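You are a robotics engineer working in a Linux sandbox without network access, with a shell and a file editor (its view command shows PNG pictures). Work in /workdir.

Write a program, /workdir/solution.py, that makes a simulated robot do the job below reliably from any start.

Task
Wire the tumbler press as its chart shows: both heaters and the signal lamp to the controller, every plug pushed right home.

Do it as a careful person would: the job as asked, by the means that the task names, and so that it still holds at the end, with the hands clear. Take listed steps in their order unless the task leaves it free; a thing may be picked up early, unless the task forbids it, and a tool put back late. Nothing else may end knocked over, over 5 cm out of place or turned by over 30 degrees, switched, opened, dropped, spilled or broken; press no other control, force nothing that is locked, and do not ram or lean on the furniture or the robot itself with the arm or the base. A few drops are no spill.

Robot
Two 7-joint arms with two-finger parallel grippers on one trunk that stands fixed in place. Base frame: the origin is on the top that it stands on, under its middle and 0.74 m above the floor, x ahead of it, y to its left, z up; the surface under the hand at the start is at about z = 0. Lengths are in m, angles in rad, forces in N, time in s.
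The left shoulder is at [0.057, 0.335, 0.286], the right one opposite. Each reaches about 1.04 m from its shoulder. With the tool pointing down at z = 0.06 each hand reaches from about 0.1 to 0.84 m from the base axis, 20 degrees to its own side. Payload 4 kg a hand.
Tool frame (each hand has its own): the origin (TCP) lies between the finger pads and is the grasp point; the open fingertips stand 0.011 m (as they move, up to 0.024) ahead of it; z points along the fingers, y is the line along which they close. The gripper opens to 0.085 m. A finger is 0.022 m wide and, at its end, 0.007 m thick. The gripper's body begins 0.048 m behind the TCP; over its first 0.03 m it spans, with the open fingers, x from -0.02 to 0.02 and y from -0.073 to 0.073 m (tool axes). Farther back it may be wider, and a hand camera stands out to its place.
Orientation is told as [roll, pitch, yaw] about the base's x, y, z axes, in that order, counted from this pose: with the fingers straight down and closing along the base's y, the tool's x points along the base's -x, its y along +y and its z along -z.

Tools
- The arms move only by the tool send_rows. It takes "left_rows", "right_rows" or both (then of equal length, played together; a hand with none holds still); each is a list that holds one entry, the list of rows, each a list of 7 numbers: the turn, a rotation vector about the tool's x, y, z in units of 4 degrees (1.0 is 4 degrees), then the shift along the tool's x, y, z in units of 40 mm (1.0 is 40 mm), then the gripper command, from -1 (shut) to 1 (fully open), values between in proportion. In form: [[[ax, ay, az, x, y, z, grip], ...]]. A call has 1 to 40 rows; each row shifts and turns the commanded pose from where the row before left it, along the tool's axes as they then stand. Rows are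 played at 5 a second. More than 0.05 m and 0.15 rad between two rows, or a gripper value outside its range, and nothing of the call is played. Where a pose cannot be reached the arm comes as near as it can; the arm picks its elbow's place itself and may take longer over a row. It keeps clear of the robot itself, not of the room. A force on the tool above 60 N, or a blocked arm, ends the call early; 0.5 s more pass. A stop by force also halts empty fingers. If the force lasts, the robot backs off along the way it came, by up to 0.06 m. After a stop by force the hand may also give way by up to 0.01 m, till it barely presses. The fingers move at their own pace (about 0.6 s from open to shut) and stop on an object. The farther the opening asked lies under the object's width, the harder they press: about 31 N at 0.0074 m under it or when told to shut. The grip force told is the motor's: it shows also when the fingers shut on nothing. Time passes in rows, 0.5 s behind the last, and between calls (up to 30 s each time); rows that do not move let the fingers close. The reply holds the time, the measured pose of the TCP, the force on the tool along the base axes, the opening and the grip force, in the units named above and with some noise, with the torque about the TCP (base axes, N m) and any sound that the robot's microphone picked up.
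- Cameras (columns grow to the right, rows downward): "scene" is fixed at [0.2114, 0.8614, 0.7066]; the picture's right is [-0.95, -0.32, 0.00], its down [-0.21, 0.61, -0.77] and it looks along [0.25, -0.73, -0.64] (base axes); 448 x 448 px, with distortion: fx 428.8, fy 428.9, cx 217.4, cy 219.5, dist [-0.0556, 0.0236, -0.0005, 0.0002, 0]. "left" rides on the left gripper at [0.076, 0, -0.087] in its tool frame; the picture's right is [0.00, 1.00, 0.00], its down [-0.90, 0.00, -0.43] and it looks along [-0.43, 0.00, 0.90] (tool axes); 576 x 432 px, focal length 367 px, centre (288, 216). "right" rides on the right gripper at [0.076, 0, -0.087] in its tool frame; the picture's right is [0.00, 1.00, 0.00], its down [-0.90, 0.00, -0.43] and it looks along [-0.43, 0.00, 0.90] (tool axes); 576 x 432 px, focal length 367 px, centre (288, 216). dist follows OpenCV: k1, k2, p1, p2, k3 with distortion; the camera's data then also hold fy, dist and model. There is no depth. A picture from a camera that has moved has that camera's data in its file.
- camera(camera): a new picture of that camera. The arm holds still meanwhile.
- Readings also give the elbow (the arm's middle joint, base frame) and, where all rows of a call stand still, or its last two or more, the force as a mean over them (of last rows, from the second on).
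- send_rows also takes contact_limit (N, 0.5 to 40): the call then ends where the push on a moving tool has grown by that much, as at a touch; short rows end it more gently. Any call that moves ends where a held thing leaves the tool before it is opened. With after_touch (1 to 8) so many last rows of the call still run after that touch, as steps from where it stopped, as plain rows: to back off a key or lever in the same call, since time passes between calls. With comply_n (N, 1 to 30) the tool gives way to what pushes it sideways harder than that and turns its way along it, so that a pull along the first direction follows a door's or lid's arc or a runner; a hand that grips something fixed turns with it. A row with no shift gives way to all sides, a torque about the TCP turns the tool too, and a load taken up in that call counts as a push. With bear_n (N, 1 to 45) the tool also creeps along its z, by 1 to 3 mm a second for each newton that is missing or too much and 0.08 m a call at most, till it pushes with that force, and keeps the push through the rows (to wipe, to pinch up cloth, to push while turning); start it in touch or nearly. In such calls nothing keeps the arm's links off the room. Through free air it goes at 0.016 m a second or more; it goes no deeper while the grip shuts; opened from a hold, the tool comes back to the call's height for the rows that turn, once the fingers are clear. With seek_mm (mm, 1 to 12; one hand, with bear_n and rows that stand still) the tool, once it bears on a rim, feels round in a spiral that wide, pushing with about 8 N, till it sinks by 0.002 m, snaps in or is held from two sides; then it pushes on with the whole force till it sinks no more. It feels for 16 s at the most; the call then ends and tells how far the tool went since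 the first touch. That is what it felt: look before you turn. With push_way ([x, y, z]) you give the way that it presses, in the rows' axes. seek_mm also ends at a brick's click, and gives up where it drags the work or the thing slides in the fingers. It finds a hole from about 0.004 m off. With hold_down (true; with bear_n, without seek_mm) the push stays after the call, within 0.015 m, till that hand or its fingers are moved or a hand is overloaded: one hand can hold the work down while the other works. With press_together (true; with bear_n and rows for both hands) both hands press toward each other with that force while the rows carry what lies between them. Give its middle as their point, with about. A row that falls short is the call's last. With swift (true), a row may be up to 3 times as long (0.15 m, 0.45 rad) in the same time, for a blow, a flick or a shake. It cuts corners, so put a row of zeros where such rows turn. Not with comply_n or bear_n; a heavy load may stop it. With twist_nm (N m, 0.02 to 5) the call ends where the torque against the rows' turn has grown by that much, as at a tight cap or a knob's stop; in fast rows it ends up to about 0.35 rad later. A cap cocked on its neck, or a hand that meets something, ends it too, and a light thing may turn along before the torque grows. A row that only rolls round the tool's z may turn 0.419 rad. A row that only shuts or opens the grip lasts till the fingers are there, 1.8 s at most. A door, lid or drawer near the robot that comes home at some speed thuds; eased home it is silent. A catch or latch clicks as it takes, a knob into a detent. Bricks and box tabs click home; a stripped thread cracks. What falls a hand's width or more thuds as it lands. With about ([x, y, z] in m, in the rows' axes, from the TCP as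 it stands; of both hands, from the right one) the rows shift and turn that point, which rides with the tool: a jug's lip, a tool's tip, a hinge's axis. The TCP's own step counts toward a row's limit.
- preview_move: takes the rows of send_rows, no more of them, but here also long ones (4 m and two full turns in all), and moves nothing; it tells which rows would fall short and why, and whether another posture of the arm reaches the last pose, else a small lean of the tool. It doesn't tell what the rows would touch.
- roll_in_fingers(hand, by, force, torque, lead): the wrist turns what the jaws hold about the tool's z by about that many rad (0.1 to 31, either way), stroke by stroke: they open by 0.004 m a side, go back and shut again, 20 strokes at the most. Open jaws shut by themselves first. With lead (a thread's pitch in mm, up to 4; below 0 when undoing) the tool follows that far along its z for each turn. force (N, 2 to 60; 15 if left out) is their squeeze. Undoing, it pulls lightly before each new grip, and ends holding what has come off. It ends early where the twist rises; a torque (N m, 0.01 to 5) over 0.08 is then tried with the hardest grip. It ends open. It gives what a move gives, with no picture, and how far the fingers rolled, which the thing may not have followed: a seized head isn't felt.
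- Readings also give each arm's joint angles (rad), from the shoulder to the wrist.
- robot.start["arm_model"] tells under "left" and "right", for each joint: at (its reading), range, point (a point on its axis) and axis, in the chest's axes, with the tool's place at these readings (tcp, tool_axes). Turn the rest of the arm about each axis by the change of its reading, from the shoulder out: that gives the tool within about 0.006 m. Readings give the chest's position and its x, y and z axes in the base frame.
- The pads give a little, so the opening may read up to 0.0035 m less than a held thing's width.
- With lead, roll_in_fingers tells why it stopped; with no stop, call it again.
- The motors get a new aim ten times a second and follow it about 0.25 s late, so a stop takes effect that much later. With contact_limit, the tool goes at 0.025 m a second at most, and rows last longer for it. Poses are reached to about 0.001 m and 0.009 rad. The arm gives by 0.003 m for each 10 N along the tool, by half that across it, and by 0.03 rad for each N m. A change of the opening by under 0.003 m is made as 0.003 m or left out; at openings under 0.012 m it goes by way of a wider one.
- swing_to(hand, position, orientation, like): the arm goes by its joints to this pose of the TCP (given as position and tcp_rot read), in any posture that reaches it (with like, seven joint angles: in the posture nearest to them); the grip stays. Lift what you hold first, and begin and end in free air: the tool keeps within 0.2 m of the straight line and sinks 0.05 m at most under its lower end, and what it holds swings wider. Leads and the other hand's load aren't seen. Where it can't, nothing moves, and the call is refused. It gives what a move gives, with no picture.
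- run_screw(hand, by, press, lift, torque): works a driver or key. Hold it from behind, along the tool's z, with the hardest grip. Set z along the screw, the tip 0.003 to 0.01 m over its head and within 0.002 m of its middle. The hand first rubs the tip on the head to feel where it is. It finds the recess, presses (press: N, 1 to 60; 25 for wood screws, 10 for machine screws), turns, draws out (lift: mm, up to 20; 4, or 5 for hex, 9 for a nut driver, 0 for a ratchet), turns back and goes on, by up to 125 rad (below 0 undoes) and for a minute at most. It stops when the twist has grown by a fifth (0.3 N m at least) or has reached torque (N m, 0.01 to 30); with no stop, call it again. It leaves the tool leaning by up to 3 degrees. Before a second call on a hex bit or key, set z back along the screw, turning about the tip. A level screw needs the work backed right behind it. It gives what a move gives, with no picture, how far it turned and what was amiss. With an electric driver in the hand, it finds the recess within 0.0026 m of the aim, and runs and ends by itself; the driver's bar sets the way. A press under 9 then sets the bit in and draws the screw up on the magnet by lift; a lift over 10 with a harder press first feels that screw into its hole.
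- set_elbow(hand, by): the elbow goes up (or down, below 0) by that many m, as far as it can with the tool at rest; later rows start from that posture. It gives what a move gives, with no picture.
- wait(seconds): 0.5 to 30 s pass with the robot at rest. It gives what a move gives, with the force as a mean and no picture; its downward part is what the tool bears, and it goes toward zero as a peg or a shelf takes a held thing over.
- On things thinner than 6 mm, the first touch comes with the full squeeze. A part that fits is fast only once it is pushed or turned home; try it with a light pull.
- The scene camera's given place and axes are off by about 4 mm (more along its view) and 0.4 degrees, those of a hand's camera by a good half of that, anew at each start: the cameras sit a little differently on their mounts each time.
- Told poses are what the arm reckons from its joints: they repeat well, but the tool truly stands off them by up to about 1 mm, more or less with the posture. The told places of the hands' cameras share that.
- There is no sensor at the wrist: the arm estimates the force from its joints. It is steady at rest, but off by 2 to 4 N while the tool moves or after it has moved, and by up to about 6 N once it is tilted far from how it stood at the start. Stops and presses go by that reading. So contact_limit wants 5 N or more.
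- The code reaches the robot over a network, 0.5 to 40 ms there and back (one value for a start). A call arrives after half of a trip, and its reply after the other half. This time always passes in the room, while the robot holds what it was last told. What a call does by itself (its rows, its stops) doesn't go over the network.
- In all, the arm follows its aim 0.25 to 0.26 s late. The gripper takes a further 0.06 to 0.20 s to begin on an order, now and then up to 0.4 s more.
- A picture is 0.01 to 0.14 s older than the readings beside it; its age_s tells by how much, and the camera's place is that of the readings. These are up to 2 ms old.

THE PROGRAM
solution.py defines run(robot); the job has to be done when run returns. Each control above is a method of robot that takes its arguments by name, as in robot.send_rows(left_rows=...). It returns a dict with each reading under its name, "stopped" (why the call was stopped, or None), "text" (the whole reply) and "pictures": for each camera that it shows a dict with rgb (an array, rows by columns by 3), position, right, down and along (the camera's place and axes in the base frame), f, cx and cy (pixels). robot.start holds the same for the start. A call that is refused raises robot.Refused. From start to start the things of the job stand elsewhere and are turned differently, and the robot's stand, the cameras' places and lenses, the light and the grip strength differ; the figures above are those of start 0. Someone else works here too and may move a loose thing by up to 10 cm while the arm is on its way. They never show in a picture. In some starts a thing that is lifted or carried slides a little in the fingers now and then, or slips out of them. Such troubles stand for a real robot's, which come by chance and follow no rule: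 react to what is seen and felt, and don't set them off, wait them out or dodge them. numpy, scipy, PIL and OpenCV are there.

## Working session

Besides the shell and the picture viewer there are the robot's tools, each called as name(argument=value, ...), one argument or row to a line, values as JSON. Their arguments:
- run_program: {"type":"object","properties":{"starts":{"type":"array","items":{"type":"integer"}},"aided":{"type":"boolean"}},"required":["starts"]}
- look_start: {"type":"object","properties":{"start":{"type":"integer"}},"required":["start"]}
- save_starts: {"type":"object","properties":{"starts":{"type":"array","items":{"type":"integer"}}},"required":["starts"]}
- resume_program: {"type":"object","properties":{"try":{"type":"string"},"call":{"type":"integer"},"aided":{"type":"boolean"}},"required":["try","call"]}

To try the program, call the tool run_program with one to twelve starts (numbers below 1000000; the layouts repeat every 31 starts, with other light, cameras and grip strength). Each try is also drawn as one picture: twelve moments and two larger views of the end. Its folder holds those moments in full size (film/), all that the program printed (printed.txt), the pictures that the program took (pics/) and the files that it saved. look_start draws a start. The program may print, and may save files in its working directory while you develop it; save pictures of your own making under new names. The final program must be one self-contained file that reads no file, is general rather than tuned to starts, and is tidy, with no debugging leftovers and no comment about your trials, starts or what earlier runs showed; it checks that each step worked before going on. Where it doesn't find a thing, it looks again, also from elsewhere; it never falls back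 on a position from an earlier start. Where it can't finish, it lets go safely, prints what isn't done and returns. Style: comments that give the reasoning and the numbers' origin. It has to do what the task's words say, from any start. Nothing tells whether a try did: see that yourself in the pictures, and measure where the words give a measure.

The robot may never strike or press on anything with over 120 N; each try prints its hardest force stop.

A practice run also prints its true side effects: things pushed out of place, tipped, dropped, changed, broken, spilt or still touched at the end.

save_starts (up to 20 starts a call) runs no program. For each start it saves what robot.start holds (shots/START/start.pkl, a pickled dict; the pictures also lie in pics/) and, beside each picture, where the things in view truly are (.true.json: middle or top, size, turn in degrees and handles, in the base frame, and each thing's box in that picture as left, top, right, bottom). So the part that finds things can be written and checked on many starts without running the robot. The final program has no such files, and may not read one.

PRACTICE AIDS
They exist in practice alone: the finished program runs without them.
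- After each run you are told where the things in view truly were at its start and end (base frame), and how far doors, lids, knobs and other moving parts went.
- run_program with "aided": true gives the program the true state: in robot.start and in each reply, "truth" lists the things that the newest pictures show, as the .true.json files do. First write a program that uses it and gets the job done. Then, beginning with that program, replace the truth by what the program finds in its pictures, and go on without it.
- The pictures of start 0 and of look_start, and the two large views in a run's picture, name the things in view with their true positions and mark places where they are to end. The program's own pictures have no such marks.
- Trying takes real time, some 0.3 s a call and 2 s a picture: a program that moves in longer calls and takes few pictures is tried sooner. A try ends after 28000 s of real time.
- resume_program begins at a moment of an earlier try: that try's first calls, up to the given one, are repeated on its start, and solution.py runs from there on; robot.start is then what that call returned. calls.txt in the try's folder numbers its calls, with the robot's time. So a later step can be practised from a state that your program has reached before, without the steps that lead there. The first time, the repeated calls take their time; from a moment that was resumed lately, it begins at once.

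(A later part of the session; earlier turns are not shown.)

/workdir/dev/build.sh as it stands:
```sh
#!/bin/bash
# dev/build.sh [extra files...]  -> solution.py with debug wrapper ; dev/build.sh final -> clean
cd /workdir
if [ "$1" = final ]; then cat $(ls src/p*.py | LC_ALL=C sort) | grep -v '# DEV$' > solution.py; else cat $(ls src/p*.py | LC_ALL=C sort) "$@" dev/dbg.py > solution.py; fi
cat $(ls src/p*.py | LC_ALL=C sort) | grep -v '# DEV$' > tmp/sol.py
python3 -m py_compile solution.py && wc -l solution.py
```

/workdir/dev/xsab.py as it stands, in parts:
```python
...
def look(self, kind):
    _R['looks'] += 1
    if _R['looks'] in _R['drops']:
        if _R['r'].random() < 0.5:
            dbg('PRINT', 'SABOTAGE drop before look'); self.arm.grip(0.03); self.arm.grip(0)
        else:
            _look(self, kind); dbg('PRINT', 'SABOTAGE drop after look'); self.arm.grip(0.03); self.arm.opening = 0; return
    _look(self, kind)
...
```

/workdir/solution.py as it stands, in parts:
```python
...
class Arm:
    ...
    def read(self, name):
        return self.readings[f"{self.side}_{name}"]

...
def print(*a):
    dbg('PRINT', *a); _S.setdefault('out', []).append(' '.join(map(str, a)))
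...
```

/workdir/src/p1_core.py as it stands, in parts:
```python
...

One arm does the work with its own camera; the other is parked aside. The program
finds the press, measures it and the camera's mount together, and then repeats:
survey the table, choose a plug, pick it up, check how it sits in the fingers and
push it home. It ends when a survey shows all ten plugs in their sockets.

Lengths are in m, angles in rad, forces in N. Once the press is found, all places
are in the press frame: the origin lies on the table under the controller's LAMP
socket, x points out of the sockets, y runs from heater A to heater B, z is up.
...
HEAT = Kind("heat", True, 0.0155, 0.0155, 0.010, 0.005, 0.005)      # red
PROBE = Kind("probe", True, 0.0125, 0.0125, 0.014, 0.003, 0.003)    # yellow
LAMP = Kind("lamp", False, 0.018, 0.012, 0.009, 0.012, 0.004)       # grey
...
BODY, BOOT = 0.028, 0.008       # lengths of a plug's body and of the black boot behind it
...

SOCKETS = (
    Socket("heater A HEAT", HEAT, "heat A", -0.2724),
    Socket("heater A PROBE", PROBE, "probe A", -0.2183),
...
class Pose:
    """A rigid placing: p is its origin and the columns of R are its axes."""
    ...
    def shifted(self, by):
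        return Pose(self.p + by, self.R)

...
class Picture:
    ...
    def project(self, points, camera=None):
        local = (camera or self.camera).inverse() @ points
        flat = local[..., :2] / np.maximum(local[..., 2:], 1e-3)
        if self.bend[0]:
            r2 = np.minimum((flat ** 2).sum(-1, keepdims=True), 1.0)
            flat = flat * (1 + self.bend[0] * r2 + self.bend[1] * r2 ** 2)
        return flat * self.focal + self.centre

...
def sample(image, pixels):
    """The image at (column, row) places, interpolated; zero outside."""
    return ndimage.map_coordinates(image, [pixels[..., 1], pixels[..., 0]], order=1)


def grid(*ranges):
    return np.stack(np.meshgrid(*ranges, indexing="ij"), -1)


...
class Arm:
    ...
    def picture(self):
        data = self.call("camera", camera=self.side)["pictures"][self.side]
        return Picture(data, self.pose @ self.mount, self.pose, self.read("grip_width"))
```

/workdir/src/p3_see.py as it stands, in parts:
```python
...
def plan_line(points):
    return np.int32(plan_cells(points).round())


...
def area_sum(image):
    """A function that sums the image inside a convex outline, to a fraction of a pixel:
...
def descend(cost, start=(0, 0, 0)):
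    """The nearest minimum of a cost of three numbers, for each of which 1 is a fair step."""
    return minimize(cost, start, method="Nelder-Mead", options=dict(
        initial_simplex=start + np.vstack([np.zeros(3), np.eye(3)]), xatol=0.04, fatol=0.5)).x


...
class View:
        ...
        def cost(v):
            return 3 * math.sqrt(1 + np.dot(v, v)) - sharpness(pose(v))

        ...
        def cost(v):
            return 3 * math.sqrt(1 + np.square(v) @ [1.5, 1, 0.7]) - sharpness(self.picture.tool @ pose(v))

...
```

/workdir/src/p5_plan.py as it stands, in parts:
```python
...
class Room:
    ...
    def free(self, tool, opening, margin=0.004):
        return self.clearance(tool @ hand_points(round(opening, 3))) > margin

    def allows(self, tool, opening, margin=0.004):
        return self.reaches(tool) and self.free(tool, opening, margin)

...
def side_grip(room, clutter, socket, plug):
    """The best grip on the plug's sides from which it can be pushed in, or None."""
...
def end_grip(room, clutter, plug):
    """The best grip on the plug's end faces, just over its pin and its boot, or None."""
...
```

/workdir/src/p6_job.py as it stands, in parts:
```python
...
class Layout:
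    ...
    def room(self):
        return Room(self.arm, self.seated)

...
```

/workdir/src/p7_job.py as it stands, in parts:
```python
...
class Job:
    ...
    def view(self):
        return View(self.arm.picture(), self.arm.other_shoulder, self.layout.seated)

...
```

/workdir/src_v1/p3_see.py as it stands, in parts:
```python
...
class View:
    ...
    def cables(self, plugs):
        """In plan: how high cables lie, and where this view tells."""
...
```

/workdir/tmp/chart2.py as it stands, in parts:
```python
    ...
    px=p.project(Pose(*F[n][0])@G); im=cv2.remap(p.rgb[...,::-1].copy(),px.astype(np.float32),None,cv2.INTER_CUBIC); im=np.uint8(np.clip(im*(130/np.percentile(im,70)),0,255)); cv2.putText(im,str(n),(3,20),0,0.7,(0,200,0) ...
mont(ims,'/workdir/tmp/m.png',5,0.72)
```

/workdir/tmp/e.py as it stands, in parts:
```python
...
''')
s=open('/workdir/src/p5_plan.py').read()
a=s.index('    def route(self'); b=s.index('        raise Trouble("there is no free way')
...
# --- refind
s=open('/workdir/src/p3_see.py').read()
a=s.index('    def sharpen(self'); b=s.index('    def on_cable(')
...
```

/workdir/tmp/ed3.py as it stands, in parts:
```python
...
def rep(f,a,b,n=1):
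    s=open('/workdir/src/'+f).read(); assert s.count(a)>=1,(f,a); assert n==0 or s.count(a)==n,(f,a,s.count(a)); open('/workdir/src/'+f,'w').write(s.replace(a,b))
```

```bash
cd /workdir && cat src/p6_job.py src/p7_job.py
```

```text
# ---------------------------------------------------------------------------
# What lies where, and what to do next
# ---------------------------------------------------------------------------

class Layout:
    """What is known of the plugs and cables. Each plug goes by the socket that it is for."""

    def __init__(self, arm):
        self.arm = arm
        self.seated = set()
        self.loose = {}
        self.courses = {}
        self.cables = None
        self.tries = Counter()
        # Leads of one colour are alike, so a plug is known by where it was last. At first
        # each lead lies stretched out before its two sockets, its pins pointing outward.
        self.last_seen = {}
        for socket in SOCKETS:
            side = np.sign(socket.y - partner(socket).y)
            self.last_seen[socket] = Pose([0.12, socket.y + 0.1 * side, 0], turned(side * math.pi / 2))

    @property
    def room(self):
        return Room(self.arm, self.seated)

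    def update(self, looks):
        """Take in a survey's views and the plugs found in each."""
        self.cables = Cables(looks)
        sightings = [(plug.fit - 0.6 * np.linalg.norm((plug.pose.p - view.picture.camera.p)[:2]), plug)
                     for view, plugs in looks for plug in plugs]
        courses = {}
        for _, plug in sorted(sightings, key=lambda sighting: -sighting[0]):
            if all(other.kind is not plug.kind or np.linalg.norm(other.pose.p - plug.pose.p) > 0.014
                   for other in courses):
                courses[plug] = self.cables.follow(plug)
        self.last_seen.update({socket: seated_pose(socket) for socket in self.seated})
        self.loose = {}
        for kind in KINDS:
            sockets = [s for s in SOCKETS if s.kind is kind and s not in self.seated]
            found = [plug for plug in courses if plug.kind is kind]
            cost = np.reshape([self.mismatch(s, plug, courses[plug]) for s in sockets for plug in found],
                              (len(sockets), len(found)))
            for i, j in zip(*linear_sum_assignment(cost)):
                self.loose[sockets[i]] = found[j]
        self.last_seen.update({socket: plug.pose for socket, plug in self.loose.items()})
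        self.courses = {socket: courses[plug] for socket, plug in self.loose.items()}
        for socket in self.seated:
            if partner(socket) not in self.loose:
                self.courses[socket] = self.cables.follow(Plug(socket.kind, seated_pose(socket)))
        # A plug that is seen nowhere can still be pulled into view by its cable.
        for socket in SOCKETS:
            if socket not in self.courses and partner(socket) in self.courses:
                self.courses[socket] = self.courses[partner(socket)][::-1]
        dbg_plugs(self, list(courses))  # DEV

    def mismatch(self, socket, plug, course):
        """How unlike a plug is to the one for this socket, as a distance. Being turned right
        round weighs 0.3 m, a poor fit up to half that; its cable should lead to the partner."""
        last = self.last_seen[socket]
        return (np.linalg.norm(plug.pose.p - last.p) + 0.1 * abs(wrap(plug.pose.heading - last.heading))
                + 0.6 * max(0.7 - plug.fit, 0)
                + 0.7 * np.linalg.norm(course[-1] - self.last_seen[partner(socket)].p[:2]))

    def clutter(self, socket, links=15):
        """In plan, the height of all that lies about, but for this plug and its cable's first links."""
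        cables = {kind: np.uint8(colour > 0.6) for kind, colour in self.cables.colour.items()}
        # A shadow beside a plug can pass for grey, so grey counts only along the lamp lead's course.
        lamp_lead = [plan_line(course[:-8]) for other, course in self.courses.items() if other.kind is LAMP]
        cables[LAMP] &= cv2.polylines(np.zeros_like(cables[LAMP]), lamp_lead, False, 1, 8)
        cv2.polylines(cables[socket.kind], [plan_line(self.courses[socket][:links])],
                      False, 0, round(socket.kind.cable / PLAN_PIXEL) + 6)
        height = np.max([kind.cable * cables[kind] for kind in KINDS], axis=0)
        for other in self.seated:       # these cables hang in the air for their first 55 mm
            hanging = np.linalg.norm(PLAN[..., :2] - anchor(other), axis=-1) < 0.04
            height[hanging & (cv2.dilate(cables[other.kind], np.ones((7, 7))) > 0)] = SOCKET_Z
        for other, plug in self.loose.items():
            for part in ("body", "boot", "pin") if other is not socket else ("body",):
                points = plug.pose @ PARTS[plug.kind, part]
                area = cv2.fillConvexPoly(np.zeros_like(cables[plug.kind]), cv2.convexHull(plan_line(points)), 1) > 0
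                if other is socket:
                    # A cable of its own colour does not show on the body, only where it arrives.
                    solid = cv2.erode(cables[plug.kind], np.ones((2, 2)))
                    crossed = area & (cv2.dilate(solid, np.ones((13, 13))) > 0)
                    height[crossed] = np.maximum(height[crossed], plug.kind.cable)
                else:
                    height[area] = points[:, 2].max()
        return height

    def lying_on(self, socket):
        """The other leads that lie on this plug's cable, each with the last link that it crosses.
        The cable's far end stays put when the plug is carried, so it does not count."""
        course, found = self.courses[socket][:60], {}
        hidden = self.cables.beneath(socket.kind, course)
        for other, theirs in self.courses.items():
            their_hidden = theirs[self.cables.beneath(other.kind, theirs)]
            for link in crossings(course, theirs) if other.lead != socket.lead else ():
                on_top = (not hidden[max(link - 2, 0):link + 4].any()
                          and (np.linalg.norm(their_hidden - course[link], axis=1) < 0.012).any())
                if not on_top:
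                    found[other] = max(link + 1, found.get(other, 0))
        return found

    def direct_grips(self, socket, room):
        clutter, plug = self.clutter(socket), self.loose[socket]
        return [grip for grip in (side_grip(room, clutter, socket, plug), end_grip(room, clutter, plug)) if grip]

    def harm(self, socket, within_reach):
        """What seating this plug would do to those still loose: its cable may fall on
        them or fence them in, and the plug itself may keep the hand from them."""
        line = bow(socket, self.courses[socket][-1])
        then = Room(self.arm, self.seated | {socket})
        harm = 0
        for other, plug in self.loose.items():
            if other.lead != socket.lead:
                harm += 5 * ramp(np.linalg.norm(line - plug.pose.p[:2], axis=1).min(), 0.045, 0.02)
                harm += 8 * (astray(socket, other.y) > 0 and len(crossings(line, self.courses[other])) > 0)
            if (other is not socket and other in within_reach
                    and np.linalg.norm(plug.pose.p - [0.02, socket.y, 0]) < 0.13):
                harm += 12 * (not self.direct_grips(other, then))
        return harm

    def choose(self):
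        """The socket to work on next and the way to take hold, or None if there is no way."""
        room = self.room
        direct = {socket: self.direct_grips(socket, room) for socket in self.loose}
        within_reach = {socket for socket, grips in direct.items() if grips}
        options = []
        for socket in (s for s in SOCKETS if s in self.courses and s not in self.seated):
            on_it = self.lying_on(socket)
            # Carried back over a lead that lies on its cable, a plug would hook the two together.
            caught = max((link for other, link in on_it.items() if astray(socket, other.y) > 0), default=0)
            grips = direct.get(socket, [])
            for grip in grips:
                grip.cost += (12 * (caught > 0) + any(other in self.loose for other in on_it)
                              + 2.5 * self.tries[socket, grip.by])
            sound = any(grip.by == "sides" and grip.cost < 4 for grip in grips)
            x, y = self.courses[socket][0]
            if sound:
                grips = [grip for grip in grips if grip.by == "sides"]
            if not sound or astray(socket, y) > 0:
                drag = cable_drag(room, self.clutter(socket, None), socket, self.courses[socket],
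                                  caught, partner(socket) in self.seated)
                if drag:
                    drag.cost += 2.5 * self.tries[socket, "cable"] + 6 * (socket not in self.loose)
                    grips.append(drag)
            for grip in grips:
                # Work from the press outward, and from the crowded middle toward the ends.
                cost = grip.cost + 12 * x + 8 * ramp(abs(y - 0.03), 0.05, 0.35)
                if grip.by == "sides":
                    cost += self.harm(socket, within_reach)
                if self.tries[socket, grip.by] < 5:
                    options.append((cost, socket, grip))
        dbg("options", " ".join(f"{tag(s)}{g.by[0].upper()}{g.cost:.0f}/{c:.1f}" for c, s, g in sorted(options, key=lambda o: o[0])))  # DEV
        return min(options, key=lambda option: option[0])[1:] if options else None


# ---------------------------------------------------------------------------
# The job
# ---------------------------------------------------------------------------

TRAVEL_LEVEL = 0.11     # with the TCP this high, the fingertips pass over seated plugs
ASTRIDE = 0.03          # the opening with which the fingers come down round a seated plug's cable
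SNAG = 10               # a carried plug is let be at this force: the reading is off by up to 6 N


class Job:
    """The steps that bring the plugs into their sockets."""

    def __init__(self, arm):
        self.arm = arm
        self.layout = Layout(arm)
        self.home = set()       # seated plugs that were heard to snap in, or felt to be home
        self.gone_over = False  # all plugs have been pressed again since the last one was moved
        self.held = None        # the pose, in the tool frame, of the plug in the fingers

    def travel(self, goal, wary=False):
        """Move with empty fingers; warily if a cable that they have let go may still cling to them."""
        arm, way = self.arm, self.layout.room.route(goal, TRAVEL_LEVEL)
        if wary and arm.move(*way, step=0.02, contact_limit=SNAG):
            raise Trouble("the hand has caught on something")
        arm.go(*way[-1 if wary else 0:])
        arm.lift_elbow()

    def give_way(self):
        """Yield to what holds the hand, and rise, so that a caught cable slides off the fingertips."""
        arm = self.arm
        raised = arm.pose.shifted(HOVER * Z)
        yielding = raised.shifted(0.04 * arm.force * [1, 1, 0] / max(np.linalg.norm(arm.force), SNAG))
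        arm.move(yielding if self.layout.room.free(yielding, arm.opening, 0.01) else raised,
                 step=0.01, contact_limit=SNAG)

    def view(self):
        return View(self.arm.picture(), self.arm.other_shoulder, self.layout.seated)

    def survey(self):
        """Look over the table and the sockets. If a plug is missing, look again: beside the
        press's ends, which the fingers hide at first, and then from farther out."""
        arm, layout = self.arm, self.layout
        # The hand keeps 0.165 from the axis of the other arm's column.
        column = arm.other_shoulder[1]
        low, high = (max(-0.33, column + 0.165), 0.39) if column < 0 else (-0.33, min(0.39, column - 0.165))
        looks = []
        for x, z, lean, count in ((0.11, 0.35, -0.3, 4), (0.05, 0.39, -0.35, 2), (0.21, 0.3, -0.05, 5)):
            for y in np.linspace(low, high, count)[::-1 if arm.pose.p[1] > 0.03 else 1]:
                tool = arm.viewpoint((x, y, z), math.pi, lean)
                if layout.room.allows(tool, FULLY_OPEN, 0.02):
                    self.travel(tool, wary=not looks)
                    if arm.opening < FULLY_OPEN:        # open fingers hide the least
                        arm.grip(FULLY_OPEN)
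                    view = self.view()
                    looks.append((view, [plug for kind in KINDS for plug in view.plugs(kind)]))
            layout.update(looks)
            if len(layout.loose) + len(layout.seated) == len(SOCKETS):
                break
        # A cable may hide a plug, so a bad look only calls for a check by touch.
        for socket in layout.seated:
            nearest = min((view for view, _ in looks[:4]), key=lambda view: abs(view.picture.camera.p[1] - socket.y))
            if layout.tries[socket, "rear"] < 3 and not nearest.looks_home(socket):
                self.home.discard(socket)

    # ----- moving plugs about

    def come_down(self, tool):
        """Lower the hand onto a pose from just above; returns how much too high it stopped."""
        arm = self.arm
        arm.go(tool.shifted(0.022 * Z))
        arm.settle(tool.shifted(0.022 * Z), 0.0007)
        arm.move(tool, step=0.005, contact_limit=6)
        dbg("down", (arm.pose.p - tool.p) * 1000, arm.force)  # DEV
        return arm.pose.p[2] - tool.p[2]

    def pick_up(self, socket, grip):
        """Take the plug and lift it."""
        arm, layout = self.arm, self.layout
        expected = layout.loose[socket]
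        covered = covering(layout.clutter(socket), expected)
        self.travel((expected.pose @ grip.tool).shifted(HOVER * Z))
        # A last look from close by: it is sharper, and someone may have moved a lead.
        view = self.view()
        plug = view.refind(expected)
        if plug is None:
            raise Trouble("the plug is not where it was seen")
        layout.loose[socket] = plug
        layout.cables.take_over(Cables([(view, list(layout.loose.values()))]), plug.pose.p)
        if layout.tries[socket, grip.by] == 1 and covering(layout.clutter(socket), plug) > covered + 8:
            raise Trouble("a cable lies across the plug")
        tool = plug.pose @ grip.tool
        dbg("hover", plug.pose.p, round(math.degrees(plug.pose.heading)), round(plug.fit, 2), tnear(plug.pose.p), "angles", arm.angles(tool))  # DEV
        if not layout.room.free(tool, grip.opening, 0.0005):
            raise Trouble("there is no room for the hand")
        if self.come_down(tool) > (0.005 if grip.by == "ends" else 0.0035):
            raise Trouble("a finger has come down on something")
        width = arm.grip(0)
        dbg("width", width, arm.read("finger_force"))  # DEV
        if abs(width - (BODY if grip.by == "ends" else plug.kind.width)) > 0.0012:
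            raise Trouble(f"the fingers closed to {width * 1000:.1f} mm")
        held = arm.pose.inverse() @ plug.pose
        self.held = held.shifted(-held.p[1] * Y) if grip.by == "ends" else as_gripped(held)
        _S["extra"] = dict(kind=plug.kind.name, held=(self.held.p, self.held.R), ends=grip.by == "ends")  # DEV

    def carry(self, goal, level=0):
        """Move with a plug in the fingers; stop if its cable snags, and check that it is still there."""
        arm = self.arm
        width = arm.read("grip_width")
        stopped = arm.move(*self.layout.room.route(goal, level), step=0.02, contact_limit=SNAG)
        if stopped or arm.read("grip_width") < width - 0.003:
            raise Trouble(f"carrying ended early: {stopped or 'the plug has slipped out'}")
        arm.lift_elbow()

    def lay_down(self, socket, opening):
        """Put the held plug on the table in a clear place and let go of it."""
        arm, layout = self.arm, self.layout
        tool = landing(layout.room, layout.clutter(socket), socket, arm.pose @ self.held, self.held,
                       opening, partner(socket) in layout.seated)
        if tool is None:
            raise Trouble("there is no clear place for the plug")
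        dbg("landing", (tool @ self.held).p, round(math.degrees((tool @ self.held).heading)))  # DEV
        self.carry(tool.shifted(0.01 * Z), level=tool.p[2] + 0.035)
        arm.move(tool.shifted(-0.001 * Z), step=0.004, contact_limit=5)
        self.release(socket, opening)

    def release(self, socket, opening):
        """Open the fingers and lift them clear."""
        if self.held:
            self.layout.last_seen[socket] = self.arm.pose @ self.held
        self.arm.grip(opening)
        self.held = None
        self.arm.move(self.arm.pose.shifted(HOVER * Z), step=0.015, contact_limit=SNAG)

    def drag(self, socket, grip):
        """Pinch the cable against the table, and pull so that the plug slides after it."""
        arm = self.arm
        self.travel(grip.tool.shifted(HOVER * Z))
        if not self.view().on_cable(socket.kind, grip.tool @ (FINGERTIP * Z)):
            raise Trouble("the cable is not where it was seen")
        if self.come_down(grip.tool.shifted(-0.003 * Z)) > 0.0055:
            raise Trouble("a finger has come down on something")
        width = arm.grip(0)
        dbg("pinch", grip.tool.p, grip.pull, width)  # DEV
        if width > socket.kind.cable + 0.002:
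            raise Trouble(f"the fingers closed to {width * 1000:.1f} mm")
        lifted = arm.pose.shifted(0.007 * Z)
        stopped = arm.move(lifted, lifted.shifted(grip.pull), step=0.02, contact_limit=SNAG)
        self.layout.last_seen[socket] = self.layout.last_seen[socket].shifted(0.7 * (arm.pose.p - lifted.p))
        # The cable may have folded round a finger, and would clasp it: back out of the fold.
        back = -0.012 * grip.pull / np.linalg.norm(grip.pull)
        arm.move(arm.pose.shifted(back), contact_limit=SNAG)
        arm.grip(grip.opening)
        arm.move(arm.pose.shifted(back), contact_limit=SNAG)
        if stopped:
            raise Trouble(f"dragging ended early: {stopped}")
        self.release(socket, grip.opening)

    # ----- plugging in

    def feel(self, distance, limit):
        """Go toward the press until the force has grown by limit; returns how far."""
        arm, start = self.arm, self.arm.pose
        arm.move(start.shifted(-distance * X), step=0.002, contact_limit=limit)
        dbg("feel", limit, "went", round((start.p[0] - arm.pose.p[0]) * 1000, 1), bool(arm.readings["stopped"]), ((arm.pose.p - start.p) * 1000)[1:].round(1))  # DEV
        return start.p[0] - arm.pose.p[0]

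    def push(self, end):
        """Push firmly toward the press, till a snap is heard or the TCP has got to x = end.

        Under load the arm rides up and tips, which jams a pin. So the push grows in steps
        of about 4 N, each of which also brings the hand back onto its line; the line itself
        gives way to side forces beyond the 3 N that the reading may be off by. Plugs snap
        at 15 to 21 N.
        """
        arm = self.arm
        line, unloaded, aim = arm.pose, arm.force, arm.pose
        for _ in range(10):
            force = arm.force - unloaded
            if force[0] > (14 if arm.snapped or arm.pose.p[0] < end else 27):
                break
            excess = np.sign(force) * np.maximum(abs(force) - 3, 0)
            line = Pose([arm.pose.p[0] - 0.003, *(line.p + 0.0002 * excess)[1:]], line.R)
            step = arm.pose.inverse() @ line
            aim = aim @ step
            if arm.play([arm.row(step), arm.row()]):
                return
            _S.setdefault("push", []).append(f"{(arm.pose.p[0] - end) * 1000:.1f}:{arm.force[0]:.0f}" + "!" * ("snap" in arm.readings["text"]))  # DEV
        dbg("push", " ".join(_S.pop("push", [])), arm.force.round(1), (arm.pose.p[1:] * 1000).round(1))  # DEV
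        # The aim has run ahead of the hand, which would spring on when it opens.
        arm.play([arm.row(aim.inverse() @ arm.pose), arm.row()])

    def look_in_hand(self, kind):
        held = self.view().held(kind, self.held)
        if held is None:
            raise Trouble("the plug does not show in the fingers")
        self.held = held
        dbg("staged", (self.arm.pose @ held @ [(kind.pin - BOOT) / 2, 0, 0]), tnear((self.arm.pose @ held).p))  # DEV

    def seat_held(self, socket):
        tool = seat(self.layout.room, socket, self.held)
        # A plug whose axis is not 2.5 mm above the pads' lowest corner slips out under the push.
        bite = -(self.held.inverse() @ finger_sections(0)[0])[:, 2].min()
        if tool is None or bite < 0.0025:
            dbg("bad seat", tool is None, bite)  # DEV
            raise Trouble("the plug sits badly in the fingers")
        return tool

    def plug_in(self, socket):
        """Bring the held plug before its socket, find the hole and push it in."""
        arm, kind = self.arm, socket.kind
        check = stage(self.layout.room, self.seat_held(socket))
        self.carry(check, level=check.p[2] + 0.017)
        # A socket takes a pin from 3 mm off. The plug's height in the fingers is least sure.
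        for rise in (0, -0.003, 0.003):
            self.look_in_hand(kind)
            tool = self.seat_held(socket)
            before = tool.shifted([kind.pin + 0.004, 0, rise])
            self.carry(before)
            arm.settle(before)
            arm.snapped = False
            # The plate, 4 mm away, stops a harder push as well; in the hole it gets on by millimetres.
            first, second = self.feel(0.014, 5), self.feel(kind.pin + 0.008, 12)
            if second > 0.0018 or first + second > 0.008 or arm.snapped:
                break
            self.carry(before)
            self.carry(check)
        else:
            raise Trouble("the pin did not find its hole")
        self.push(tool.p[0] - 0.003)
        if arm.snapped:
            self.home.add(socket)
        else:
            # The plug has slid in the fingers. It may be let go if it is far enough in to stay.
            self.look_in_hand(kind)
            if (arm.pose @ self.held @ [BODY / 2 + kind.pin, 0, 0])[0] > -0.003:
                raise Trouble("the pin did not go in")
        self.layout.seated.add(socket)
        self.release(socket, kind.width + SIDE_PLAY)

    def press_home(self, socket):
        """Push a plug by its rear face, the fingertips astride its boot. Unlike a grip on its
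        sides this cannot slip, so where the hand stops tells how deep the plug is."""
        arm, layout, kind = self.arm, self.layout, socket.kind
        tool = rear_push(Room(arm, layout.seated - {socket}), socket)
        if tool is None:
            raise Trouble("the arm cannot get behind the plug")
        behind = tool.shifted((kind.pin + 0.002) * X)
        self.travel(behind.shifted(HOVER * Z))
        arm.move(behind, step=0.005, contact_limit=6)
        arm.settle(behind, 0.0007)
        arm.grip(0.009)
        arm.snapped = False
        self.feel(kind.pin + 0.008, 8)
        if arm.pose.p[0] < tool.p[0] - 0.004:
            layout.seated.remove(socket)
            layout.tries[socket, "rear"] = 0
            raise Trouble("the plug has come out")
        self.push(tool.p[0] + 0.0003)
        dbg("pressed to", (arm.pose.p - tool.p) * 1000)  # DEV
        if not arm.snapped and arm.pose.p[0] > tool.p[0] + 0.0015:
            raise Trouble("the plug does not go right home")
        self.home.add(socket)
        self.release(socket, ASTRIDE)

    # ----- the whole

    def let_go(self, socket, opening):
        """After trouble: lay down what the fingers hold, and get the hand up and clear."""
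        arm = self.arm
        if self.held and arm.grip(0) > 0.008:
            try:
                if arm.pose.p[2] > 0.045 and arm.pose.p[0] < 0.06:      # out of the socket first
                    self.carry(arm.pose.shifted(0.025 * X))
                return self.lay_down(socket, opening)
            except Trouble as trouble:
                print(f"{socket.name}: {trouble}")
                arm.move(arm.pose.shifted(-(arm.pose @ self.held).p[2] * Z), step=0.005, contact_limit=6)
        self.release(socket, opening)

    def attempt(self, socket, grip):
        """Take one step with a plug. However it goes, the hand ends empty and lifted."""
        dbg("=====", tag(socket), grip.by, round(grip.cost, 1))  # DEV
        self.layout.tries[socket, grip.by] += 1
        try:
            self.arm.grip(grip.opening)
            if grip.by == "rear":
                self.press_home(socket)
            elif grip.by == "cable":
                self.drag(socket, grip)
            else:
                self.pick_up(socket, grip)
                if grip.by == "sides":
                    self.plug_in(socket)
                else:
                    self.lay_down(socket, grip.opening)
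        except Trouble as trouble:
            print(f"{socket.name}: {trouble}")
            self.let_go(socket, grip.opening)

    def step(self):
        """Do what the last survey calls for; False if there is nothing more to be done."""
        layout = self.layout
        if not any(layout.tries[socket, "rear"] < 4 for socket in layout.seated - self.home):
            choice = layout.choose()
            if choice:
                self.attempt(*choice)
                self.gone_over = False
                return True
            if self.gone_over:
                return False
            # A tug on a cable can draw a plug out by 2 mm without a sound: press them all again.
            self.gone_over = True
            self.home.clear()
        for socket in SOCKETS:
            if socket in layout.seated - self.home:
                self.attempt(socket, Grip("rear", None, ASTRIDE, 0))
        return True

    def work(self):
        for _ in range(60):
            try:
                self.survey()
                if not self.step():
                    return
            except Trouble as trouble:
                print(trouble)
                self.give_way()


def run(robot):
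    home = set()
    try:
        job = Job(find_press(robot))
        home = job.home
        job.work()
    except Trouble as trouble:
        print(trouble)
    missing = [socket.name for socket in SOCKETS if socket not in home]
    print("Not done: " + ", ".join(missing) if missing else "All ten plugs are home.")
```

```bash
cd /workdir; cat dev/dbg.py; cat dev/s; cat dev/d
```

```text
# ======== DEV ONLY ========
import pickle as _pk, builtins as _b, sys as _sys, traceback as _tb, time as _time
np.set_printoptions(precision=4, suppress=True, linewidth=200)
_LOG = []; _J = []; _S = dict(truth=None, arm=None, calls=0, t=0)
def dbg(*a):
    with open('dbg.txt', 'a') as f: _b.print(f"[{_S['calls']} t{_S['t']:.0f}]", *a, file=f)
def print(*a):
    dbg('PRINT', *a); _S.setdefault('out', []).append(' '.join(map(str, a)))
def truth_plugs():
    a = _S['arm']; out = []
    for t in _S['truth'] or []:
        if t['name'].endswith('plug'):
            out.append((t['name'][:4], a.frame.inverse() @ np.array(t['centre']), round(math.degrees(wrap(math.radians(t['yaw'] + 90) - a.frame.heading))), t['tilt']))
    return out
def tnear(p):
    l = truth_plugs()
    return min(l, key=lambda t: np.linalg.norm(t[1] - p)) if l else None
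class _Robot:
    def __init__(s, r): s._r = r; s.start = r.start; s.Refused = r.Refused; _S['truth'] = r.start.get('truth')
    def __getattr__(s, n):
        f = getattr(s._r, n)
        def g(**k):
            r = f(**k); _S['calls'] += 1; _S['t'] = r.get('time', _S['t'])
            if 'truth' in r: _S['truth'] = r['truth']
            if _S['arm'] is not None:
                a = _S['arm']
                if a.side + '_elbow' in r: _J.append((_S['calls'], n, r[a.side + '_joint angles'], a.frame.inverse() @ np.array(r[a.side + '_elbow']), a.frame.inverse() @ np.array(r[a.side + '_position']), r[a.side + '_tcp_rot'], np.array(r[a.side + '_force']) @ a.frame.R, r[a.side + '_grip_width'], a.shoulder))
            if True:
                ex = [l for l in r['text'].split('\n') if l and not l.startswith(('left_', 'right_', 'time', 'chest', 'left joints', 'right joints'))]
                if n == 'camera': ex = [l for l in ex if 'heard' in l]
                ex = [l[:110] for l in ex if 'changed by as much' not in l and l != 'heard: snap' and not l.startswith('stops so far')]
                if ex: dbg('   >>', n, ex)
            return r
        return g
_picture = Arm.picture
def _pic(self):
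    p = _picture(self); _S['arm'] = self
    fr = _sys._getframe(1); names = []
    while fr and len(names) < 3: names.append(fr.f_code.co_name); fr = fr.f_back
    _LOG.append(dict(name=names, call=_S['calls'], rgb=p.rgb, cam=(p.camera.p, p.camera.R), tool=(p.tool.p, p.tool.R), opening=p.opening,
                     frame=(self.frame.p, self.frame.R), side=self.side, truth=truth_plugs(), extra=dict(_S.get('extra', {})), seated=[s.name for s in _S['layout'].seated] if 'layout' in _S else []))
    return p
Arm.picture = _pic
_run = run
def run(robot):
    t0 = _time.process_time()
    try: _run(_Robot(robot))
    except Exception:
        dbg(_tb.format_exc()); _b.print(_tb.format_exc()[-700:])
    _pk.dump(_LOG, open('log.pkl', 'wb')); _pk.dump(_J, open('joints.pkl', 'wb'))
    _b.print('\n'.join(_S.get('out', [])[-1:])[-200:], '| calls', _S['calls'], 't', _S['t'], 'cpu', round(_time.process_time() - t0))
def dbg_plugs(job, plugs):
    _S['layout'] = job
    out = []
    for s, p in job.loose.items():
        t = tnear(p.pose.p)
        out.append(f"{tag(s)}({p.pose.p[0]*1000:.0f},{p.pose.p[1]*1000:.0f},{math.degrees(p.pose.heading):.0f}|{p.fit:.2f})")
    extra = [f"{p.kind.name}({p.pose.p[0]*1000:.0f},{p.pose.p[1]*1000:.0f}|{p.fit:.2f})" for p in plugs if p not in job.loose.values()]
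    dbg('plugs', ' '.join(out), 'EXTRA ' + ' '.join(extra) if extra else '', 'MISSING ' + str([s.name for s in SOCKETS if s not in job.loose and s not in job.seated]) if len(job.loose) + len(job.seated) < 10 else '')
def tag(s): return f"{s.lead[0]}{s.lead[-1]}{'+' if s.y > partner(s).y else '-'}"
#!/usr/bin/env python3
# dev/s RUN : one block per try: actions and troubles
import sys,glob,re
for d in sorted(glob.glob(f'/workdir/runs/{sys.argv[1]}*')):
    out=[]; last=''
    for l in open(d+'/dbg.txt'):
        m=re.match(r'\[(\d+) t(\d+)\] (.*)',l)
        if not m: out.append(l.strip()); continue
        c,t,r=m.groups(); last=f'calls {c} t {t}'
        if r.startswith('====='): out.append(c+':'+r[6:].replace('controller ','c').replace('heater ','h').replace(' sides',' S').replace(' ends',' E').replace('HEAT','H').replace('PROBE','P').replace(' 0.0','').replace(' ',''))
        elif r.startswith('PRINT'): out.append(f'\n    !{c} '+r[6:]+'\n   ')
        elif r.startswith('   >>') and 'stops so far' not in r[:40]: out.append(f'\n    ?{c} '+r.strip()[:150]+'\n   ')
        elif 'EXTRA' in r or 'MISSING' in r: out.append(f'\n    ?{c} '+r[min(r.find(k) for k in('EXTRA','MISSING') if k in r):][:120]+'\n   ')
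    print(d[14:],last,'\n   ',re.sub(r'\n +\n','\n',' '.join(out)).rstrip()[:int(sys.argv[2]) if len(sys.argv)>2 else 1500])
#!/bin/bash
# dev/d RUN : compact debug log
cat /workdir/runs/$1*/dbg.txt | sed 's/array//g; s/np.float64//g; s/  */ /g; s/\[ /[/g; s/ \]/]/g' | cut -c1-${2:-200}
```

```bash
cd /workdir && dev/build.sh final && cat > tmp/unused.py <<'E'
import ast,re,sys
src=open('/workdir/solution.py').read()
t=ast.parse(src)
names={}
for n in ast.walk(t):
    if isinstance(n,(ast.FunctionDef,ast.ClassDef)): names[n.name]=n.lineno
    elif isinstance(n,ast.Assign):
        for tg in n.targets:
            for x in ast.walk(tg):
                if isinstance(x,ast.Name) and isinstance(x.ctx,ast.Store): names.setdefault(x.id,x.lineno)
                if isinstance(x,ast.Attribute) and isinstance(x.ctx,ast.Store): names.setdefault(x.attr,x.lineno)
    elif isinstance(n,(ast.Import,ast.ImportFrom)):
        for a in n.names: names[(a.asname or a.name).split('.')[0]]=n.lineno
loads=set()
for n in ast.walk(t):
    if isinstance(n,ast.Name) and isinstance(n.ctx,ast.Load): loads.add(n.id)
    if isinstance(n,ast.Attribute) and isinstance(n.ctx,ast.Load): loads.add(n.attr)
print('unused global', [(k,v) for k,v in names.items() if k not in loads and not k.startswith('__')])
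for f in ast.walk(t):
    if isinstance(f,ast.FunctionDef):
        st={x.id for x in ast.walk(f) if isinstance(x,ast.Name) and isinstance(x.ctx,ast.Store)}|{a.arg for a in f.args.args}
        ld={x.id for x in ast.walk(f) if isinstance(x,ast.Name) and isinstance(x.ctx,ast.Load)}
        u=st-ld-{'_','self'}
        if u: print(f.name,u)
import builtins
allst={x.id for x in ast.walk(t) if isinstance(x,ast.Name) and isinstance(x.ctx,ast.Store)}|{a.arg for f in ast.walk(t) if isinstance(f,(ast.FunctionDef,ast.Lambda)) for a in f.args.args+([f.args.vararg] if f.args.vararg else [])+([f.args.kwarg] if f.args.kwarg else [])}|set(names)|{h.name for h in ast.walk(t) if isinstance(h,ast.ExceptHandler)}
print('undefined',{x.id for x in ast.walk(t) if isinstance(x,ast.Name) and isinstance(x.ctx,ast.Load)}-allst-set(dir(builtins)))
for i,l in enumerate(src.split('\n'),1):
    if len(l)>int(sys.argv[1]): print(i,len(l),l.strip()[:150])
E
python3 tmp/unused.py 108; grep -n -i -E "dbg|_S\b|start [0-9]|trial|earlier run|TODO" solution.py
```

```text
1693 solution.py
unused global [('_', 1097)]
undefined set()
640 112 return min((descend(cost, start) for start in sorted(grid(*ranges).reshape(-1, 3), key=cost)[:3]), key=cost)
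783 109 near = self.picture.project(grid(*[np.arange(-0.004, 0.0041, 0.001)] * 2, [0.003]) + [*place[:2], 0])
785 112 return light.min() < 0.62 * light.max() if kind is LAMP else sample(self.colour[kind], near).max() > 0.5
811 116 share = area_sum(self.colour[socket.kind] * self.table)(outline) / (area_sum(1.0 * self.table)(outline) + 1)
971 116 way = [ends[0], first, (first, Pose(last.p, first.R), Pose(first.p, last.R))[turn], last, ends[1], goal]
1032 109 if (room.free(tool, opening, margin) and room.allows(tool.shifted(0.02 * X), opening, margin + 0.002)
1158 109 chain[i + 1] = chain[i] + trail * np.minimum(gap / np.linalg.norm(trail, axis=1), 1)[:, None]
1171 113 options += [(cost.flat[i], spot, np.r_[pulls.reshape(-1, 2)[i], 0]) for i in np.argsort(cost, None)[:12]]
1184 110 line = (1 - t) ** 3 * [BODY + BOOT, socket.y] + 3 * t * (1 - t) * [depth, socket.y] + t ** 3 * far_end
1291 117 area = cv2.fillConvexPoly(np.zeros_like(cables[plug.kind]), cv2.convexHull(plan_line(points)), 1) > 0
1317 113 return [grip for grip in (side_grip(room, clutter, socket, plug), end_grip(room, clutter, plug)) if grip]
1428 117 nearest = min((view for view, _ in looks[:4]), key=lambda view: abs(view.picture.camera.p[1] - socket.y))
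```

```bash
cd /workdir && cp -r src src_v2 && cat tmp/ed3.py && cat > tmp/e8.py <<'E'
import sys; sys.path.insert(0,'/workdir/tmp')
from ed3 import rep
rep('src/p1_core.py','''One arm does the work with its own camera; the other is parked aside. The program
finds the press, measures it and the camera's mount together, and then repeats:
survey the table, choose a plug, pick it up, check how it sits in the fingers and
push it home. It ends when a survey shows all ten plugs in their sockets.
''','''One arm does the work with its own camera; the other is parked aside. The program
finds the press, measures it and the camera's mount together, and then repeats:
survey the table, choose a plug, pick it up, check how it sits in the fingers and
push it in till it snaps. A plug that cannot be taken where it lies is first moved
to a clear place. At the end each plug is pressed once more from behind, which
tells by touch that it is right home, and a last survey checks all ten by sight.
''')
rep('src/p1_core.py','''SOCKETS = (
''','''# The chart runs each heater's HEAT and PROBE to the controller's sockets with that
# heater's letter (A is the blue heater, B the orange one), and LAMP to the lamp.
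SOCKETS = (
''')
rep('src/p3_see.py','''    return min((descend(cost, start) for start in sorted(grid(*ranges).reshape(-1, 3), key=cost)[:3]), key=cost)
''','''    starts = sorted(grid(*ranges).reshape(-1, 3), key=cost)[:3]
    return min((descend(cost, start) for start in starts), key=cost)
''')
rep('src/p3_see.py','''        near = self.picture.project(grid(*[np.arange(-0.004, 0.0041, 0.001)] * 2, [0.003]) + [*place[:2], 0])
        light = sample(self.rgb.mean(2), near)
        return light.min() < 0.62 * light.max() if kind is LAMP else sample(self.colour[kind], near).max() > 0.5
''','''        offsets = grid(*[np.arange(-0.004, 0.0041, 0.001)] * 2, [0.003])
        near = self.picture.project(offsets + [*place[:2], 0])
        if kind is LAMP:
            light = sample(self.rgb.mean(2), near)
            return light.min() < 0.62 * light.max()
        return sample(self.colour[kind], near).max() > 0.5
''')
rep('src/p3_see.py','''        share = area_sum(self.colour[socket.kind] * self.table)(outline) / (area_sum(1.0 * self.table)(outline) + 1)
''','''        shown = area_sum(1.0 * self.table)(outline)
        share = area_sum(self.colour[socket.kind] * self.table)(outline) / (shown + 1)
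''')
rep('src/p5_plan.py','''            way = [ends[0], first, (first, Pose(last.p, first.R), Pose(first.p, last.R))[turn], last, ends[1], goal]
''','''            midway = (first, Pose(last.p, first.R), Pose(first.p, last.R))[turn]
            way = [ends[0], first, midway, last, ends[1], goal]
''')
rep('src/p5_plan.py','''        if (room.free(tool, opening, margin) and room.allows(tool.shifted(0.02 * X), opening, margin + 0.002)
''','''        if (room.free(tool, opening, margin)
                and room.allows(tool.shifted(0.02 * X), opening, margin + 0.002)
''')
rep('src/p5_plan.py','''                chain[i + 1] = chain[i] + trail * np.minimum(gap / np.linalg.norm(trail, axis=1), 1)[:, None]
''','''                shortened = np.minimum(gap / np.linalg.norm(trail, axis=1, keepdims=True), 1)
                chain[i + 1] = chain[i] + trail * shortened
''')
rep('src/p5_plan.py','''        options += [(cost.flat[i], spot, np.r_[pulls.reshape(-1, 2)[i], 0]) for i in np.argsort(cost, None)[:12]]
''','''        options += [(cost.flat[i], spot, np.r_[pulls.reshape(-1, 2)[i], 0])
                    for i in np.argsort(cost, None)[:12]]
''')
rep('src/p5_plan.py','''        line = (1 - t) ** 3 * [BODY + BOOT, socket.y] + 3 * t * (1 - t) * [depth, socket.y] + t ** 3 * far_end
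''','''        line = ((1 - t) ** 3 * [BODY + BOOT, socket.y] + 3 * t * (1 - t) * [depth, socket.y]
                + t ** 3 * far_end)
''')
rep('src/p6_job.py','''                area = cv2.fillConvexPoly(np.zeros_like(cables[plug.kind]), cv2.convexHull(plan_line(points)), 1) > 0
''','''                outline = cv2.convexHull(plan_line(points))
                area = cv2.fillConvexPoly(np.zeros_like(cables[plug.kind]), outline, 1) > 0
''')
rep('src/p6_job.py','''        return [grip for grip in (side_grip(room, clutter, socket, plug), end_grip(room, clutter, plug)) if grip]
''','''        grips = side_grip(room, clutter, socket, plug), end_grip(room, clutter, plug)
        return [grip for grip in grips if grip]
''')
rep('src/p7_job.py','''            nearest = min((view for view, _ in looks[:4]), key=lambda view: abs(view.picture.camera.p[1] - socket.y))
''','''            nearest, _ = min(looks[:4], key=lambda look: abs(look[0].picture.camera.p[1] - socket.y))
''')
E
python3 tmp/e8.py && dev/build.sh final && python3 tmp/unused.py 108 && diff -r src src_v2 | grep -c '^[<>]'
```

```text
import re
def rep(f,a,b,n=1):
    s=open('/workdir/src/'+f).read(); assert s.count(a)>=1,(f,a); assert n==0 or s.count(a)==n,(f,a,s.count(a)); open('/workdir/src/'+f,'w').write(s.replace(a,b))Traceback (most recent call last):
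  File "/workdir/tmp/e8.py", line 3, in <module>
    rep('src/p1_core.py','''One arm does the work with its own camera; the other is parked aside. The program
    ~~~^^^^^^^^^^^^^^^^^^^^^^^^^^^^^^^^^^^^^^^^^^^^^^^^^^^^^^^^^^^^^^^^^^^^^^^^^^^^^^^^^^^^^^^^^^^^^^^^^^^^^^
    finds the press, measures it and the camera's mount together, and then repeats:
    ^^^^^^^^^^^^^^^^^^^^^^^^^^^^^^^^^^^^^^^^^^^^^^^^^^^^^^^^^^^^^^^^^^^^^^^^^^^^^^^
    ...<7 lines>...
    tells by touch that it is right home, and a last survey checks all ten by sight.
    ^^^^^^^^^^^^^^^^^^^^^^^^^^^^^^^^^^^^^^^^^^^^^^^^^^^^^^^^^^^^^^^^^^^^^^^^^^^^^^^^
    ''')
    ^^^^
  File "/workdir/tmp/ed3.py", line 3, in rep
    s=open('/workdir/src/'+f).read(); assert s.count(a)>=1,(f,a); assert n==0 or s.count(a)==n,(f,a,s.count(a)); open('/workdir/src/'+f,'w').write(s.replace(a,b))
      ~~~~^^^^^^^^^^^^^^^^^^^
FileNotFoundError: [Errno 2] No such file or directory: '/workdir/src/src/p1_core.py'
```

```bash
cd /workdir && sed -i "s#rep('src/#rep('#" tmp/e8.py && python3 tmp/e8.py && dev/build.sh final && python3 tmp/unused.py 108 && diff -r src src_v2 | grep -c '^[<>]'; head -20 solution.py
```

```text
1709 solution.py
unused global [('_', 1108)]
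undefined set()
44
"""Wire the tumbler press: two heater leads, two probe leads and the lamp lead.

One arm does the work with its own camera; the other is parked aside. The program
finds the press, measures it and the camera's mount together, and then repeats:
survey the table, choose a plug, pick it up, check how it sits in the fingers and
push it in till it snaps. A plug that cannot be taken where it lies is first moved
to a clear place. At the end each plug is pressed once more from behind, which
tells by touch that it is right home, and a last survey checks all ten by sight.

Lengths are in m, angles in rad, forces in N. Once the press is found, all places
are in the press frame: the origin lies on the table under the controller's LAMP
socket, x points out of the sockets, y runs from heater A to heater B, z is up.
"""
import itertools
import math
import re
from collections import Counter
from dataclasses import dataclass
from functools import lru_cache
```

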